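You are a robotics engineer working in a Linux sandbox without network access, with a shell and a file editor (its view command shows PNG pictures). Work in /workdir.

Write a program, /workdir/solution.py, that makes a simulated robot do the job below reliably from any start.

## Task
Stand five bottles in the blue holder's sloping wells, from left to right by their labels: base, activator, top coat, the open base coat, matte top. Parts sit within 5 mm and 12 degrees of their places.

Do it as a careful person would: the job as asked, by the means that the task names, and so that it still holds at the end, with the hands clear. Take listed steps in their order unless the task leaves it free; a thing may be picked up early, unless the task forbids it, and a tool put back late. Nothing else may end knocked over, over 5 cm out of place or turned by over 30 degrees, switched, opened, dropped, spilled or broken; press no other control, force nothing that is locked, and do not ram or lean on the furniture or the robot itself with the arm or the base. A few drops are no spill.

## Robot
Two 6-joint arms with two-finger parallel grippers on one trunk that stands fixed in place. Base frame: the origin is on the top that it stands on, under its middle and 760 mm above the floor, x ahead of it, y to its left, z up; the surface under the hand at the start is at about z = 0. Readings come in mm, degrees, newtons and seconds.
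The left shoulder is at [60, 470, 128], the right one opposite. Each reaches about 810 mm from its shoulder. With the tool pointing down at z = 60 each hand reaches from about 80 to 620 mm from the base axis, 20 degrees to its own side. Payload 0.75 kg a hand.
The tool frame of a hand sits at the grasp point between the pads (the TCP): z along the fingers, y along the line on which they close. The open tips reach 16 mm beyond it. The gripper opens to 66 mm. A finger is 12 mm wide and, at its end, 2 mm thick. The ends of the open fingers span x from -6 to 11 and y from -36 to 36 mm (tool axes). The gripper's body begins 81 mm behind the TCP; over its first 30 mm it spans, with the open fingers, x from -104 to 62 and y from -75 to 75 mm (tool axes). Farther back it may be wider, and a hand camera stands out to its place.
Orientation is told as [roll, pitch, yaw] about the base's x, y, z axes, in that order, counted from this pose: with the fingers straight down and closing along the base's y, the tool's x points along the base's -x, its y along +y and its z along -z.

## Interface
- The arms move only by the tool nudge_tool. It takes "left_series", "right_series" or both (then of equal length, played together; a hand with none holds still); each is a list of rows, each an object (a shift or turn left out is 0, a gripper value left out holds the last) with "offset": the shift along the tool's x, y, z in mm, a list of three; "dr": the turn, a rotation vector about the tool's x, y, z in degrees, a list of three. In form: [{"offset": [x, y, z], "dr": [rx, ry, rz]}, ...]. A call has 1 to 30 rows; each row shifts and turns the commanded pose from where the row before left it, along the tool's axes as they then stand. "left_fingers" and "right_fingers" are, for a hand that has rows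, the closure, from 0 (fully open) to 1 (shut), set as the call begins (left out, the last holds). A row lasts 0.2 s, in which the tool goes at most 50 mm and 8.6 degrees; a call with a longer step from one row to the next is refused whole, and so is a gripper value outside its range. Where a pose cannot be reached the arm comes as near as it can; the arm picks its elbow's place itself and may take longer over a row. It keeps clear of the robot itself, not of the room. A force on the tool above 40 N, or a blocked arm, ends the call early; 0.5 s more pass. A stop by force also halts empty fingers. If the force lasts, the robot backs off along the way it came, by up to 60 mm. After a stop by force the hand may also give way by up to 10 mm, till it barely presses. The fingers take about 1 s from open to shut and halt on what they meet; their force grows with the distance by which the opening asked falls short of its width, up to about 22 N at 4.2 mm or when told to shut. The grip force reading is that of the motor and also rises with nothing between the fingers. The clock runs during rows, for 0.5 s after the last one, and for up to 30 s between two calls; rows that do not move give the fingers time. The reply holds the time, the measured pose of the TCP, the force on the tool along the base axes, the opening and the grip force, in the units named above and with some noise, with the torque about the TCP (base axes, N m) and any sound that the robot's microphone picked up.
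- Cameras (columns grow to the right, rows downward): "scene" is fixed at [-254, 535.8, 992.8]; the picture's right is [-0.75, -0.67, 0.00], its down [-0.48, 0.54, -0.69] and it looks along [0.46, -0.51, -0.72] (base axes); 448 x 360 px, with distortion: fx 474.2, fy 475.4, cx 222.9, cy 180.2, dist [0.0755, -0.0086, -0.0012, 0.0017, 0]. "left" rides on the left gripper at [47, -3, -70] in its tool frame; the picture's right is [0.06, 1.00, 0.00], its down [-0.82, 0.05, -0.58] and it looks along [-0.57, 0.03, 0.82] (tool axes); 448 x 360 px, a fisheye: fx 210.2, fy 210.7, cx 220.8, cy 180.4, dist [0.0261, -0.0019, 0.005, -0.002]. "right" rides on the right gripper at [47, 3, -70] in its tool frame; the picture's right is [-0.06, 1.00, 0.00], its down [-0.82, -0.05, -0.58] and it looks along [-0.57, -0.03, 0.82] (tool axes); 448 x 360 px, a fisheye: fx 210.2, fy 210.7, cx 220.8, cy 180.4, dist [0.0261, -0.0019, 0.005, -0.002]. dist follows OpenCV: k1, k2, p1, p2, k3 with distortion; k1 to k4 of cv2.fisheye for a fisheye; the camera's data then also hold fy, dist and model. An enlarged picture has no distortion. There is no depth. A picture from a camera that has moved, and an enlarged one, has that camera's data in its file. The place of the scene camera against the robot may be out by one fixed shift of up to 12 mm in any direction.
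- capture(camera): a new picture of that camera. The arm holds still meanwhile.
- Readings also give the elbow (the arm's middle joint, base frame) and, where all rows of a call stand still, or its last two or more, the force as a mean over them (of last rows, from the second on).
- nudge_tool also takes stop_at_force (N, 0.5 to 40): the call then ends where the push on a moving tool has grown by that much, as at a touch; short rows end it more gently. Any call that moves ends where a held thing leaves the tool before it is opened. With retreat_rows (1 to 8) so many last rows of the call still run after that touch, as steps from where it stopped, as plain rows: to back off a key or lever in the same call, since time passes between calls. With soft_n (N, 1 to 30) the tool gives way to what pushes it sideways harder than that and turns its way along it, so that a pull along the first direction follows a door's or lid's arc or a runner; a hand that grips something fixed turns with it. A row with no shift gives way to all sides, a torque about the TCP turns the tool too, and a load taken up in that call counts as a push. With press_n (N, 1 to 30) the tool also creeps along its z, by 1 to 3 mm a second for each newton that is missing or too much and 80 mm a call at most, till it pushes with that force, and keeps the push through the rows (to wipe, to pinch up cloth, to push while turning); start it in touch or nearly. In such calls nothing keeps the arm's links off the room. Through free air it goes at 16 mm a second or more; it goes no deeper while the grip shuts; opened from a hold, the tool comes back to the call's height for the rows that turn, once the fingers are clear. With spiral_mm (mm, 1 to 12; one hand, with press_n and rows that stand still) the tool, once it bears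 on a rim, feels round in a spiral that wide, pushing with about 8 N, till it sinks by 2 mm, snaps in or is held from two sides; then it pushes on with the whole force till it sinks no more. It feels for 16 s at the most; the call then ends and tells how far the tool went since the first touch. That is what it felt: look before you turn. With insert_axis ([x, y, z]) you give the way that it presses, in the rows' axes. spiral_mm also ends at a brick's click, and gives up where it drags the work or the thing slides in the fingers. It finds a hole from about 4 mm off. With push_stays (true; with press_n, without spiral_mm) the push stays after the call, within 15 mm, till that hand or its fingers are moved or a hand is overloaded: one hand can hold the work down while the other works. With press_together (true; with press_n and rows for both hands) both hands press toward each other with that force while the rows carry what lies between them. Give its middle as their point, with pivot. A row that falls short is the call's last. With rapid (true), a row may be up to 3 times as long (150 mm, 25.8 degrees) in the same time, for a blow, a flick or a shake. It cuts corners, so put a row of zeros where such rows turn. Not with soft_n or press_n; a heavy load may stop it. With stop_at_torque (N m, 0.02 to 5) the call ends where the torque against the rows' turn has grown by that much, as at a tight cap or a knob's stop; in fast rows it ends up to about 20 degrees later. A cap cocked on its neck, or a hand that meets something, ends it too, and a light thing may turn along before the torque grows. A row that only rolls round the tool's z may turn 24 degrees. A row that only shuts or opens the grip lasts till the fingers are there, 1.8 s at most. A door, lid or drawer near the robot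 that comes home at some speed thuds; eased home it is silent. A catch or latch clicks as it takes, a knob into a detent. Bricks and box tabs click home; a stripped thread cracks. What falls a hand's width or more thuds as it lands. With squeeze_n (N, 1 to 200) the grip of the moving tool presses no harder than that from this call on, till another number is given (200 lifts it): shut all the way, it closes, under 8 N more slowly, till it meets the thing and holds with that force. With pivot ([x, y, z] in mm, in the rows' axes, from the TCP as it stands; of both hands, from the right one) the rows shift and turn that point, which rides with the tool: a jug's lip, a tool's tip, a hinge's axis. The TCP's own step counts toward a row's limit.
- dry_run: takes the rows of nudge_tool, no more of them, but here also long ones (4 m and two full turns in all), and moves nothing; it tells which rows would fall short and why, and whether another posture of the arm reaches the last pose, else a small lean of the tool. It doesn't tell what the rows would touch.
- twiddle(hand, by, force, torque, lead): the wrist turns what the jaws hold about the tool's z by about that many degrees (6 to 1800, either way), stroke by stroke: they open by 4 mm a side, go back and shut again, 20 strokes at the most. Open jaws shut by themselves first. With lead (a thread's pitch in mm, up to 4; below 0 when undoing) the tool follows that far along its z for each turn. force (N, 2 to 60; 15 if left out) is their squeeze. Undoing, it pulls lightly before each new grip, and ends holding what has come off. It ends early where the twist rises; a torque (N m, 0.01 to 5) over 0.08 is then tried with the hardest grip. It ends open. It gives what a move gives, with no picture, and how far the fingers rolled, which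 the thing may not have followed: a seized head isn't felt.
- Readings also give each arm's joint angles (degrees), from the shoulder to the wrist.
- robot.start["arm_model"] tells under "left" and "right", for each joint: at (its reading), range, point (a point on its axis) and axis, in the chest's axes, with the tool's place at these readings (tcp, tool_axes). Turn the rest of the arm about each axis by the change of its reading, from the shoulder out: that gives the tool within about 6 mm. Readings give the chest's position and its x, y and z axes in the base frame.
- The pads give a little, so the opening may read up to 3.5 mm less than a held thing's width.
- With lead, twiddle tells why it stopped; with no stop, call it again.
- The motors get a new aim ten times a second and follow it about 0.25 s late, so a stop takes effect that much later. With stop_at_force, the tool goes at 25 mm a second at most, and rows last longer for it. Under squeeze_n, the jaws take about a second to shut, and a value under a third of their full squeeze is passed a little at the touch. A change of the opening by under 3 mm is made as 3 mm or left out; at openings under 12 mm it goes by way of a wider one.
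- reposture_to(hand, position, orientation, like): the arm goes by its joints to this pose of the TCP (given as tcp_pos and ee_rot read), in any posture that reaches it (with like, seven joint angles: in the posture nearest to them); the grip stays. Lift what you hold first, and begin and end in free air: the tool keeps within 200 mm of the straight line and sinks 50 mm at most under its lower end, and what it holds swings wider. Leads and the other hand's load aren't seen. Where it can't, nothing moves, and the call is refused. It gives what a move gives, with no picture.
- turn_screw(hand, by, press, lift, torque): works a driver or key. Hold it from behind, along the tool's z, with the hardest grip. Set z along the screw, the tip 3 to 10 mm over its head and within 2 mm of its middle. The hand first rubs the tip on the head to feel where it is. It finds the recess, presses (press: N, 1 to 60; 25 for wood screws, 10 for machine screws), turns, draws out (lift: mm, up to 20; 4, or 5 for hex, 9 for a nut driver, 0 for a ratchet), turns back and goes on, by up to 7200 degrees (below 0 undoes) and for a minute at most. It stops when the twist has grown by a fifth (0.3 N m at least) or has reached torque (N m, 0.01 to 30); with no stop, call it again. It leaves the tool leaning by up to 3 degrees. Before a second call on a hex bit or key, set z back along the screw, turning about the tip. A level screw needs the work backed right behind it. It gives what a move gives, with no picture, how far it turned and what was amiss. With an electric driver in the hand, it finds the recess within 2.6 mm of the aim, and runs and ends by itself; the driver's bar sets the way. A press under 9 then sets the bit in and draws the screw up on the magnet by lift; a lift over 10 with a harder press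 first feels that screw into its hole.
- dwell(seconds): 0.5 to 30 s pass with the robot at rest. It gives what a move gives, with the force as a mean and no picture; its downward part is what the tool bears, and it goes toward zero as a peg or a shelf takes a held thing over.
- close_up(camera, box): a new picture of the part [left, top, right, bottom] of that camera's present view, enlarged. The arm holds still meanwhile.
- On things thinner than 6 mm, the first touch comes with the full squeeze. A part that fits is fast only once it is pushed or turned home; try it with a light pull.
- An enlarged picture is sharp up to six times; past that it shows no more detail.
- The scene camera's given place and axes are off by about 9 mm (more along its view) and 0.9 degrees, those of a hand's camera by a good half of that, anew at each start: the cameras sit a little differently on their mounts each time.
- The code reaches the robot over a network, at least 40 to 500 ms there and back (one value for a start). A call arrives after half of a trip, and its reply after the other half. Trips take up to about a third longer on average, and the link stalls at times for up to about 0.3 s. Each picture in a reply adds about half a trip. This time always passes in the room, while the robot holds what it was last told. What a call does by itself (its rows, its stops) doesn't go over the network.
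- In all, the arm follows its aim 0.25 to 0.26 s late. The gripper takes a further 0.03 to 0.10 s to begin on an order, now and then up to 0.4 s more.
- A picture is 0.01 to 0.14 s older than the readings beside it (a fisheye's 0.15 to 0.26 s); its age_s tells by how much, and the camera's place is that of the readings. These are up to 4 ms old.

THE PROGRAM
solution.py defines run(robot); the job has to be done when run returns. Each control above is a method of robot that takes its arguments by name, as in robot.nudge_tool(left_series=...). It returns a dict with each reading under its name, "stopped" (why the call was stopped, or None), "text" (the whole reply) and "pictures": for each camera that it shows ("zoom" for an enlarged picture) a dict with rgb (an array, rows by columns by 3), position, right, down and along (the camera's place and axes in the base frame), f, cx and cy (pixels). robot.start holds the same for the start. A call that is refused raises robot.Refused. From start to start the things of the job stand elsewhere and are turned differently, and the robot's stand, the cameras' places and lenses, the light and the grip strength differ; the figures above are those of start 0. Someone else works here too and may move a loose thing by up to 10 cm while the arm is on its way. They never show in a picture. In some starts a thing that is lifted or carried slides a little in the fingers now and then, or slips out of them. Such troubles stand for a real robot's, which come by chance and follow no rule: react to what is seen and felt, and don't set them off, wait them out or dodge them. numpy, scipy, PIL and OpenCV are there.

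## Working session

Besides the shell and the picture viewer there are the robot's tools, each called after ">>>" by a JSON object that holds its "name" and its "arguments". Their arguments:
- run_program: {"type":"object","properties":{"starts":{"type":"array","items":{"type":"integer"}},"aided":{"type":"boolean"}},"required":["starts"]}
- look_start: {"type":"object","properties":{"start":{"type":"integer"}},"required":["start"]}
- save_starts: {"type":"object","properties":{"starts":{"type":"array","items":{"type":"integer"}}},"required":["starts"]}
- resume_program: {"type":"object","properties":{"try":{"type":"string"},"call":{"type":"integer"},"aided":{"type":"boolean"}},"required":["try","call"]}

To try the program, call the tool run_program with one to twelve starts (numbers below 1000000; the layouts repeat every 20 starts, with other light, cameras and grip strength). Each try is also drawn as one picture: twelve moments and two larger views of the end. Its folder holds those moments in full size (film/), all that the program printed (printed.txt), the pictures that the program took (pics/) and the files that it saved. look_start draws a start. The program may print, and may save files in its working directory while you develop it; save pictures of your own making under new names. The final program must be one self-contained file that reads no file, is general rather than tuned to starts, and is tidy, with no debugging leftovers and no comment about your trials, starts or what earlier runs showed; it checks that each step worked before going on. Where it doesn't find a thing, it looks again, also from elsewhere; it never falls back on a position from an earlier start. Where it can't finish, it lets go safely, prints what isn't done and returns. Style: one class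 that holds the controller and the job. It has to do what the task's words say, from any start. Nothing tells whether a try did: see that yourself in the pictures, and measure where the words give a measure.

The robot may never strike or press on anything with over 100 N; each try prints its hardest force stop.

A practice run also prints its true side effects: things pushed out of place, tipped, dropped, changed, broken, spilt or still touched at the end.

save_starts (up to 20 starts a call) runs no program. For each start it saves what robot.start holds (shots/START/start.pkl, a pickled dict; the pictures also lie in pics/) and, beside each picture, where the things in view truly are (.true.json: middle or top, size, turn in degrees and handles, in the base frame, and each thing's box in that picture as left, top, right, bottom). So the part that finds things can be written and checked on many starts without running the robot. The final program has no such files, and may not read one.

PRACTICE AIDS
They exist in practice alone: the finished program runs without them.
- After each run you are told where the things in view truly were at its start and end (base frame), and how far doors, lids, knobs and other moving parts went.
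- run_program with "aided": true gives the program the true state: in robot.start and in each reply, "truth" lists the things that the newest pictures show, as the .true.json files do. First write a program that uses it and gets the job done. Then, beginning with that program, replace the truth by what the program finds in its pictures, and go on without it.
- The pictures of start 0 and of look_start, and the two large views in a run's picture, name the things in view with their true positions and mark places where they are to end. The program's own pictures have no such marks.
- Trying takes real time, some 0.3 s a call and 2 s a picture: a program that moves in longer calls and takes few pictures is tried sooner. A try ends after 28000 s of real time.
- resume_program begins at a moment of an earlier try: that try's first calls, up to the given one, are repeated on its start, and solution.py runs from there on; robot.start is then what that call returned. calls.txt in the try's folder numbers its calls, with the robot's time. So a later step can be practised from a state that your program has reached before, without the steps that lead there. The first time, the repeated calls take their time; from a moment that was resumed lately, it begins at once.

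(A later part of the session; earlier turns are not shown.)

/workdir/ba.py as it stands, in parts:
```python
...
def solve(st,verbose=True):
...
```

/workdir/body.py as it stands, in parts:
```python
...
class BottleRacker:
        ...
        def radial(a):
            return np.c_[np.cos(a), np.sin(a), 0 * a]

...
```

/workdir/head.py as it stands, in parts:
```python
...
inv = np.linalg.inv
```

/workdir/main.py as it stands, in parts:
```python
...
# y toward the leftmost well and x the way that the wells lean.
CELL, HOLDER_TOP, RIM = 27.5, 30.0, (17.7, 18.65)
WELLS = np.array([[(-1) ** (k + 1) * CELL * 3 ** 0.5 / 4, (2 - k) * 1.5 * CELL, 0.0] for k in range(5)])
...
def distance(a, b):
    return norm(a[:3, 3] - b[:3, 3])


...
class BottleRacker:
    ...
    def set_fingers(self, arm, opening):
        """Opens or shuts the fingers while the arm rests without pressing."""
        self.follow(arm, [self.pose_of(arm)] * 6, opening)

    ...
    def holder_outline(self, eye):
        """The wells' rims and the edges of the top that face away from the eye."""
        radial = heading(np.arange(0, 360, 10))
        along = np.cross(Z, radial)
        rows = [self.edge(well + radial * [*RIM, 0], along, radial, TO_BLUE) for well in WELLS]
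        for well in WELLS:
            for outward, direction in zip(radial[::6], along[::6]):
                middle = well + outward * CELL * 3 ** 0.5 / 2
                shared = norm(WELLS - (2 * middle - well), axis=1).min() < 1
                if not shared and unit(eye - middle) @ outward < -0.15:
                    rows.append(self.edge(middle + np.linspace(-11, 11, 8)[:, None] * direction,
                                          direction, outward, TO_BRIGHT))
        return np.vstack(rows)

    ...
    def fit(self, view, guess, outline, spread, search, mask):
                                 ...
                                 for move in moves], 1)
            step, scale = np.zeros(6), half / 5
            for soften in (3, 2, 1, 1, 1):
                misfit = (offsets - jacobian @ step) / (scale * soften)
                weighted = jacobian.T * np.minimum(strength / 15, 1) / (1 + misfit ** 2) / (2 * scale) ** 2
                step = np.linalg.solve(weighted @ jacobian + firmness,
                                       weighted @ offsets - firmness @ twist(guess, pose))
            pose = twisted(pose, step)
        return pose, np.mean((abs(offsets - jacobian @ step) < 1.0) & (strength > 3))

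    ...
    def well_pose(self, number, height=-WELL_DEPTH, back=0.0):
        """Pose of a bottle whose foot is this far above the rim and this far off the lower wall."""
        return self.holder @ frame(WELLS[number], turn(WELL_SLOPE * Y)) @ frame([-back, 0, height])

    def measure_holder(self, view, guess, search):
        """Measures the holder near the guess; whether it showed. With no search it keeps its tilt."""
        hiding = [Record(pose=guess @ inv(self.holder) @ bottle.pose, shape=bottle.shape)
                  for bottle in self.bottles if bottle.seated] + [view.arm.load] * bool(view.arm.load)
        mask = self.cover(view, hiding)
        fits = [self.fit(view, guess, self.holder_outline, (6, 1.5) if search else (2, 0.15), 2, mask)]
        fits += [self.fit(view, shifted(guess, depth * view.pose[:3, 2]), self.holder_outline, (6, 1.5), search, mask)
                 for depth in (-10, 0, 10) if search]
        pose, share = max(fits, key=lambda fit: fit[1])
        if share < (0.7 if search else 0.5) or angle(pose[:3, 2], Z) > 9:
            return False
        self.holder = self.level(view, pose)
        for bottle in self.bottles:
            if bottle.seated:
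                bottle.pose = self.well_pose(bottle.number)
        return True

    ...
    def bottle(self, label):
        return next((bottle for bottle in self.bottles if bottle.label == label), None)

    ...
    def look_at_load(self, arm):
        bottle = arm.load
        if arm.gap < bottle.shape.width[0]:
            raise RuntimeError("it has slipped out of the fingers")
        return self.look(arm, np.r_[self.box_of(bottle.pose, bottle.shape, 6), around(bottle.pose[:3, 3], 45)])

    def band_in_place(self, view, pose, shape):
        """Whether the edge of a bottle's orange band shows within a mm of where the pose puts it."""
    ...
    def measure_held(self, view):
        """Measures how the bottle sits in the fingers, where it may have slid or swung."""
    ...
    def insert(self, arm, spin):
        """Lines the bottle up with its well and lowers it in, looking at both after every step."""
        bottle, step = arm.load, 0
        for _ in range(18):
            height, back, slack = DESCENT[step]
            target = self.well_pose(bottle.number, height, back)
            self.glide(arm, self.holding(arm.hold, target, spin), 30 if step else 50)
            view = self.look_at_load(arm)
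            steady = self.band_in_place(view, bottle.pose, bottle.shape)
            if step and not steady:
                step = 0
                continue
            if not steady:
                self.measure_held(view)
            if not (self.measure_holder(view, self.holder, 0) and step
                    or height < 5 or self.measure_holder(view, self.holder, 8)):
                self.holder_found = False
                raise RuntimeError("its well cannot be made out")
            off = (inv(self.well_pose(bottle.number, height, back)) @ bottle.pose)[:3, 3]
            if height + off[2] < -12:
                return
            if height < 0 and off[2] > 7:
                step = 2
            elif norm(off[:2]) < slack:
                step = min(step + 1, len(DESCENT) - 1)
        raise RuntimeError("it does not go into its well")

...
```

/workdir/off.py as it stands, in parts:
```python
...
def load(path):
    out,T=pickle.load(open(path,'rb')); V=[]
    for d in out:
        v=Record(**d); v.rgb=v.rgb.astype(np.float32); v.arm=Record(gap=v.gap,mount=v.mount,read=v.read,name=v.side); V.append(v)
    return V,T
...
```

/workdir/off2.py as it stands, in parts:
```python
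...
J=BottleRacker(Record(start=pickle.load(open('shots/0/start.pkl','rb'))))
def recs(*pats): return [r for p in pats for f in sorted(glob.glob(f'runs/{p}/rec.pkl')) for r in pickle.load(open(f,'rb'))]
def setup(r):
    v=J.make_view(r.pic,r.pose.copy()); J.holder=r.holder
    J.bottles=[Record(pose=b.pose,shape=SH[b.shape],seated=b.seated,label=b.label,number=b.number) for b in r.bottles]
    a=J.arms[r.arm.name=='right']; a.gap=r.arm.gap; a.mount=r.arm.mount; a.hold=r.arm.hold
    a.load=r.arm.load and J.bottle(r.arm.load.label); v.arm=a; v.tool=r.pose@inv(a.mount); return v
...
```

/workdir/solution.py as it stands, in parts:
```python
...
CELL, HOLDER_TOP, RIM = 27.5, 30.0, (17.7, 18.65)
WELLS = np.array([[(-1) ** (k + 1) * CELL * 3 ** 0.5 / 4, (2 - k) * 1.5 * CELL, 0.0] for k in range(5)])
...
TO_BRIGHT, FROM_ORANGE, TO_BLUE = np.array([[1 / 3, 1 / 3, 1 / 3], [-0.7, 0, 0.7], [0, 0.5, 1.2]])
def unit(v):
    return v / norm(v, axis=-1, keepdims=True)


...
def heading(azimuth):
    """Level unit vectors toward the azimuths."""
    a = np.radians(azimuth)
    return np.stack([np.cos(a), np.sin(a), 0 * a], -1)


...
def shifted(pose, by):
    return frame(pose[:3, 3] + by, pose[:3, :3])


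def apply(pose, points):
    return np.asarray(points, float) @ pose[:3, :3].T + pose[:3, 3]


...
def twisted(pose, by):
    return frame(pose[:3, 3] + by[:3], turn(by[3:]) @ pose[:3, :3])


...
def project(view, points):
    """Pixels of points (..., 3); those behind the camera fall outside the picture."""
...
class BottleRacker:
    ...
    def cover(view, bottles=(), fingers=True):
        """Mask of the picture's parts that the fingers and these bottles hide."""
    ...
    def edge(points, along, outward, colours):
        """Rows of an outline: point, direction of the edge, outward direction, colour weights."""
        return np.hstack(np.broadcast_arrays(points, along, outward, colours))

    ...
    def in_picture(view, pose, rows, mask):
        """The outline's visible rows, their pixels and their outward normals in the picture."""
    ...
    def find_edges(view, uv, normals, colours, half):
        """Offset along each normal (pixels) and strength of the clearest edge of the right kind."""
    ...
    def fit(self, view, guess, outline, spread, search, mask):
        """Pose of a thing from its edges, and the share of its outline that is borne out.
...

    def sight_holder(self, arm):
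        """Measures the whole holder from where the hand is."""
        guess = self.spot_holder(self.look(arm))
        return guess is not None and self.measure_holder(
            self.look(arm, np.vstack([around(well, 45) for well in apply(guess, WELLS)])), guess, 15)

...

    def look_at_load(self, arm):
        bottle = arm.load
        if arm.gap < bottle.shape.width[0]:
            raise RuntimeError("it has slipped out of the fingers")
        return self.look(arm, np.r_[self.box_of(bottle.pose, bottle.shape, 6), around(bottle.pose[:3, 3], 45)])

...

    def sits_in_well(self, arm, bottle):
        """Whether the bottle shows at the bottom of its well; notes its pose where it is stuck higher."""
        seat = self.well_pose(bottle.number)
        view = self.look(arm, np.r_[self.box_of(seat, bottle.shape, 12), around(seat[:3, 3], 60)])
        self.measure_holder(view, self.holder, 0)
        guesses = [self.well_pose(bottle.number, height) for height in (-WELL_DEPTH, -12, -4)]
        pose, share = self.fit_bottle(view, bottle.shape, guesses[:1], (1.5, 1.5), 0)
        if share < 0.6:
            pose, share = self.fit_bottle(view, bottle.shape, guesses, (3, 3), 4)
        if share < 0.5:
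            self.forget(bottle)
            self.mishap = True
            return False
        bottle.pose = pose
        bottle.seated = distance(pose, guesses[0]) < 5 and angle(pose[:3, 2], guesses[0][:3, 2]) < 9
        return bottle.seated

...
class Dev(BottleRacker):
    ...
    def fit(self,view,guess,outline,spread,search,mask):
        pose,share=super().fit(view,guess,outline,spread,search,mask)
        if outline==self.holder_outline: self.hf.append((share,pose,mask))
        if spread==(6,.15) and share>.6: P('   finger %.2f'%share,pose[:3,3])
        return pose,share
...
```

View /workdir/v/a.png

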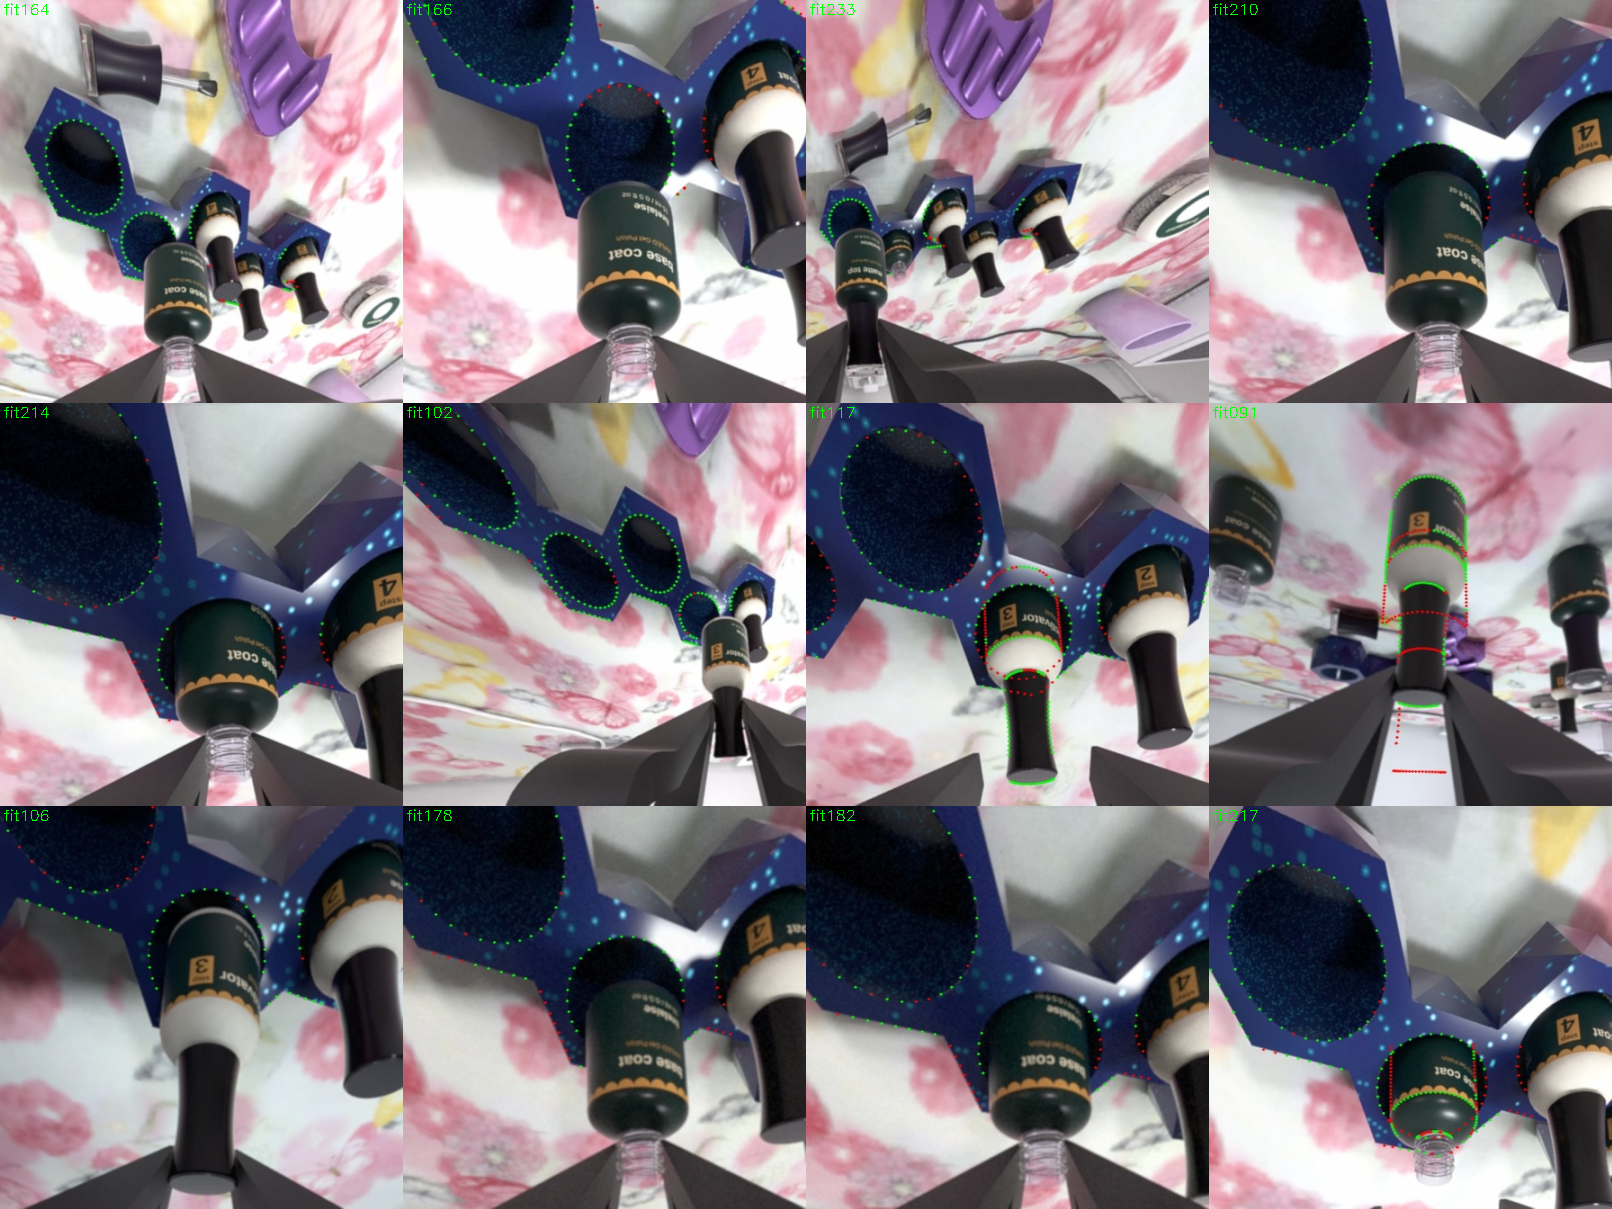

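```bash
cd /workdir && cp solution.py sol14.py; python3 rec.py sol14.py runs/014_start304 runs/014_start327 runs/014_start330; cat > t17.py <<'E'
exec(open('off2.py').read())
TH=dict(a=17.7,b=18.65,ox=0.,ap=CELL*3**.5/2,wx=CELL*3**.5/4,eh=0.,k3=0.,k4=0.)
def outline(T,eye):
    W=np.array([[(-1)**(k+1)*T['wx'],(2-k)*1.5*CELL,0.] for k in range(5)]); an=np.arange(0,360,10); radial=heading(an); along=np.cross(Z,radial)
    ex=(T['k3']*np.cos(3*np.radians(an))+T['k4']*np.cos(4*np.radians(an)))[:,None]
    rows=[J.edge(w+T['ox']*X+radial*[T['a'],T['b'],0]+radial*ex,along,radial,TO_BLUE) for w in W]; tags=list(an//30*30)*5
    for w,w0 in zip(W,WELLS):
        for o,d,aa in zip(radial[::6],along[::6],an[::6]):
            m=w0+o*CELL*3**.5/2; shared=norm(WELLS-(2*m-w0),axis=1).min()<1
            if not shared and unit(eye-m)@o<-.15: rows.append(J.edge(w+o*T['ap']+T['eh']*Z+np.linspace(-11,11,8)[:,None]*d,d,o,TO_BRIGHT)); tags+=[1000+aa]*8
    return np.vstack(rows),np.array(tags)
V=[]; R=recs('014*')
for r,nx in zip(R,R[1:]):
    if r.by2 in('insert','run','rack') and r.by in('look_at_load','sits_in_well','bring') or r.by=='sight_holder' and r.pic.get('model')!='fisheye' and r.n>9:
        v=setup(r); v.mask=J.cover(v,[b for b in J.bottles if b.seated or b is v.arm.load or (r.by=='sits_in_well' and b.pose[0,3]>370)])
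        f=[J.fit(v,shifted(nx.holder,d*v.pose[:3,2]),J.holder_outline,(6,1.5),s,v.mask) for d,s in((0,0),(0,8),(5,8),(-5,8))]; v.p,sh=max(f,key=lambda f:f[1])
        if sh>.55: V.append(v)
print(len(V)); keys=list(TH)
for it,half in enumerate([4,3,3,2.5,2.5,2.5,2.5,2.5]):
    H=np.eye(len(keys))*4; B=np.zeros(len(keys)); S=[]; stat={}; shs=[]
    for v in V:
        eye=apply(inv(v.p),v.pose[:3,3]); rows,tags=outline(TH,eye)
        rr,uv,nr=J.in_picture(v,v.p,np.c_[rows,np.arange(len(rows))],v.mask); idx=rr[:,-1].astype(int)
        o,s=J.find_edges(v,uv,nr,rr[:,9:12],half); pts=apply(v.p,rr[:,:3])
        mv=[np.broadcast_to(a,pts.shape) for a in np.eye(3)]+[np.cross(a,pts-v.p[:3,3])*np.pi/180 for a in np.eye(3)]
        A=np.stack([((project(v,pts+.01*m)-uv)*nr).sum(1)*100 for m in mv],1)
        C=np.stack([((project(v,apply(v.p,outline({**TH,k:TH[k]+.01},eye)[0][idx,:3]))-uv)*nr).sum(1)*100 for k in keys],1)
        w=np.minimum(s/15,1)/(1+(o/(half/3))**2)
        Haa=A.T*w@A+np.diag([.01]*3+[.3]*3); Hac=A.T*w@C; ba=A.T*w@o
        H+=C.T*w@C-Hac.T@inv(Haa)@Hac; B+=C.T*w@o-Hac.T@inv(Haa)@ba; S.append((Haa,Hac,ba)); shs.append(np.mean((abs(o)<1)&(s>3)))
        for t,oo,ss in zip(tags[idx],o,s): stat.setdefault(t,[]).append((oo,ss))
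    d=np.linalg.solve(H,B)
    for k,x in zip(keys,d): TH[k]+=x
    for v,(Haa,Hac,ba) in zip(V,S): v.p=twisted(v.p,np.linalg.solve(Haa,ba-Hac@d))
    if it in(0,3,7): print({k:round(float(x),2) for k,x in TH.items()},np.percentile(shs,[0,10,50]))
for t in sorted(stat): a=np.array(stat[t]); print(t,len(a),'med %.2f in %.2f weak %.2f'%(np.median(a[a[:,1]>3,0]),np.mean(abs(a[:,0])<1),np.mean(a[:,1]<3)))
E
python3 t17.py
```

```text
/workdir/runs/014_start304 108
/workdir/runs/014_start327 93
/workdir/runs/014_start330 97
128
{'a': 17.79, 'b': 18.73, 'ox': -0.01, 'ap': 23.88, 'wx': 11.91, 'eh': 0.06, 'k3': -0.03, 'k4': 0.02} [0.63 0.74 0.84]
{'a': 17.85, 'b': 18.76, 'ox': -0.05, 'ap': 23.89, 'wx': 11.93, 'eh': 0.11, 'k3': -0.04, 'k4': 0.02} [0.69 0.78 0.88]
{'a': 17.86, 'b': 18.77, 'ox': -0.05, 'ap': 23.89, 'wx': 11.95, 'eh': 0.13, 'k3': -0.04, 'k4': 0.02} [0.66 0.77 0.88]
0 558 med 0.03 in 0.90 weak 0.02
30 602 med -0.01 in 0.91 weak 0.00
60 747 med 0.03 in 0.92 weak 0.01
90 978 med -0.02 in 0.85 weak 0.01
120 942 med 0.06 in 0.84 weak 0.01
150 666 med 0.04 in 0.92 weak 0.00
180 575 med -0.03 in 0.93 weak 0.00
210 596 med -0.16 in 0.90 weak 0.00
240 725 med -0.06 in 0.87 weak 0.00
270 906 med -0.12 in 0.81 weak 0.00
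300 863 med -0.03 in 0.83 weak 0.01
330 583 med -0.10 in 0.84 weak 0.02
1000 1790 med 0.01 in 0.92 weak 0.07
1060 619 med -0.38 in 0.92 weak 0.02
1120 121 med 0.08 in 0.93 weak 0.06
1180 3 med -0.42 in 1.00 weak 0.00
1240 185 med -0.01 in 0.96 weak 0.04
1300 1061 med 0.20 in 0.97 weak 0.01
```

```bash
cd /workdir && python3 - <<'E'
s=open('main.py').read()
def rep(a,b,n=1):
    global s
    assert s.count(a)==n,(a,s.count(a))
    s=s.replace(a,b)
def between(a,b,new):
    global s
    i=s.index(a); j=s.index(b,i); s=s[:i]+new+s[j:]
rep("(17.7, 18.65)","(17.85, 18.77)")
rep("middle = well + outward * CELL * 3 ** 0.5 / 2\n","middle = well + outward * (CELL * 3 ** 0.5 / 2 + 0.1)\n")
rep("return pose, np.mean((abs(offsets - jacobian @ step) < 1.0) & (strength > 3))","return pose, np.mean((abs(offsets - jacobian @ step) < max(1, 0.3 * view.fx / depth)) & (strength > 3))")
rep("if share < (0.7 if search else 0.5) or angle","if share < (0.5 if distance(pose, guess) < 6 else 0.72) or angle")
between("            steady = self.band_in_place(view, bottle.pose, bottle.shape)\n            if step and","            off = (inv(self.well_pose(bottle.number, height, back))",'''            steady = self.band_in_place(view, bottle.pose, bottle.shape)
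            if not (step or steady):
                self.measure_held(view)
            seen = self.measure_holder(view, self.holder, 0 if step else 8)
            if not (step or seen):
                self.holder_found = False
                raise RuntimeError("its well cannot be made out")
            if step and not (steady and (seen or height < 0)):
                step = 0
                continue
''')
open('main.py','w').write(s)
import pickle
L=pickle.load(open('runs/014_start327/log.pkl','rb'))
for i in (89,90,93): print(i,L[i][0],len(L[i][1].get('left_series',[])),[l for l in L[i][2]['text'].split('\n') if not l.startswith(('right','chest'))],[k for k in L[i][2] if not k.startswith(('left','right'))])
E
grep -E "hold \[|SLID" runs/014_start327/dev.txt
```

```text
89 nudge_tool 7 ['t: 124.5', 'left_tcp_pos: [210.6, 18.1, 62.9]', 'left_ee_rot: [1.0, -44.6, 23.7]', 'left_contact_force: [0.4, 3.2, 0.1]', 'left_mean force: [0.06, 3.49, 0.09]', 'left_wrist_torque: [-0.06, 0.01, -0.03]', 'left_finger_gap: 16.0', 'left_grip_force: 23.0', 'left_joint angles: [87.3, 39.3, 0.0, 73.7, -40.4, 88.2, 120.6]', 'left_elbow: [71.0, 234.1, 322.0]', "left joints allow a turn about the tool's z of: [290.0, -50.0]"] ['stopped', 'text', 't', 'chest position', 'chest axes', 'pictures']
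90 nudge_tool 7 ['t: 126.7', 'left_tcp_pos: [209.2, 17.0, 107.7]', 'left_ee_rot: [1.2, -44.6, 23.8]', 'left_contact_force: [0.6, -1.6, -1.1]', 'left_wrist_torque: [-0.04, 0.01, -0.05]', 'left_finger_gap: 16.0', 'left_grip_force: 23.1', 'left_joint angles: [87.5, 36.4, 0.0, 69.9, -40.3, 93.6, 116.5]', 'left_elbow: [70.0, 243.9, 333.9]', "left joints allow a turn about the tool's z of: [290.0, -50.0]"] ['stopped', 'text', 't', 'chest position', 'chest axes', 'pictures']
93 nudge_tool 30 ['t: 135.0', 'left_tcp_pos: [457.9, 141.0, 176.3]', 'left_ee_rot: [8.1, -16.6, 11.8]', 'left_contact_force: [3.6, -4.2, 0.5]', 'left_wrist_torque: [-0.01, 0.02, 0.0]', 'left_finger_gap: 16.0', 'left_grip_force: 22.5', 'left_joint angles: [46.6, 31.5, 0.0, 56.1, -18.4, 90.8, 59.0]', 'left_elbow: [202.2, 319.0, 353.1]', "left joints allow a turn about the tool's z of: [230.0, -110.0]"] ['stopped', 'text', 't', 'chest position', 'chest axes', 'pictures']
     hold [41.7 -0.1 -3.9 -0.  57.2]
     hold [39.5 -0.3 -2.5 -0.2 79.9]
   SLID [  3.14   0.29 -21.7 ]
     hold [41.2 -0.3 -3.2 -0.2 58. ]
     hold [42.5 -0.3 -5.8 -0.3 53.9]
     hold [42.  -0.2 -5.1 -0.1 59.4]
```

```bash
cd /workdir && python3 - <<'E'
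s=open('main.py').read()
def rep(a,b,n=1):
    global s
    assert s.count(a)==n,(a,s.count(a))
    s=s.replace(a,b)
rep('''        bottle = arm.load
        if bottle and arm.gap > bottle.shape.width[0]:
''','''        bottle = arm.load
        if bottle:
            self.set_fingers(arm, 0)
        if bottle and arm.gap > bottle.shape.width[0]:
''')
open('main.py','w').write(s)
E
cat main.py dev3.py > solution.py; cp solution.py sol15.py; python3 -c "import solution; print(solution.run)"
```

```text
<function run at 0x7f1c56d3d440>
```

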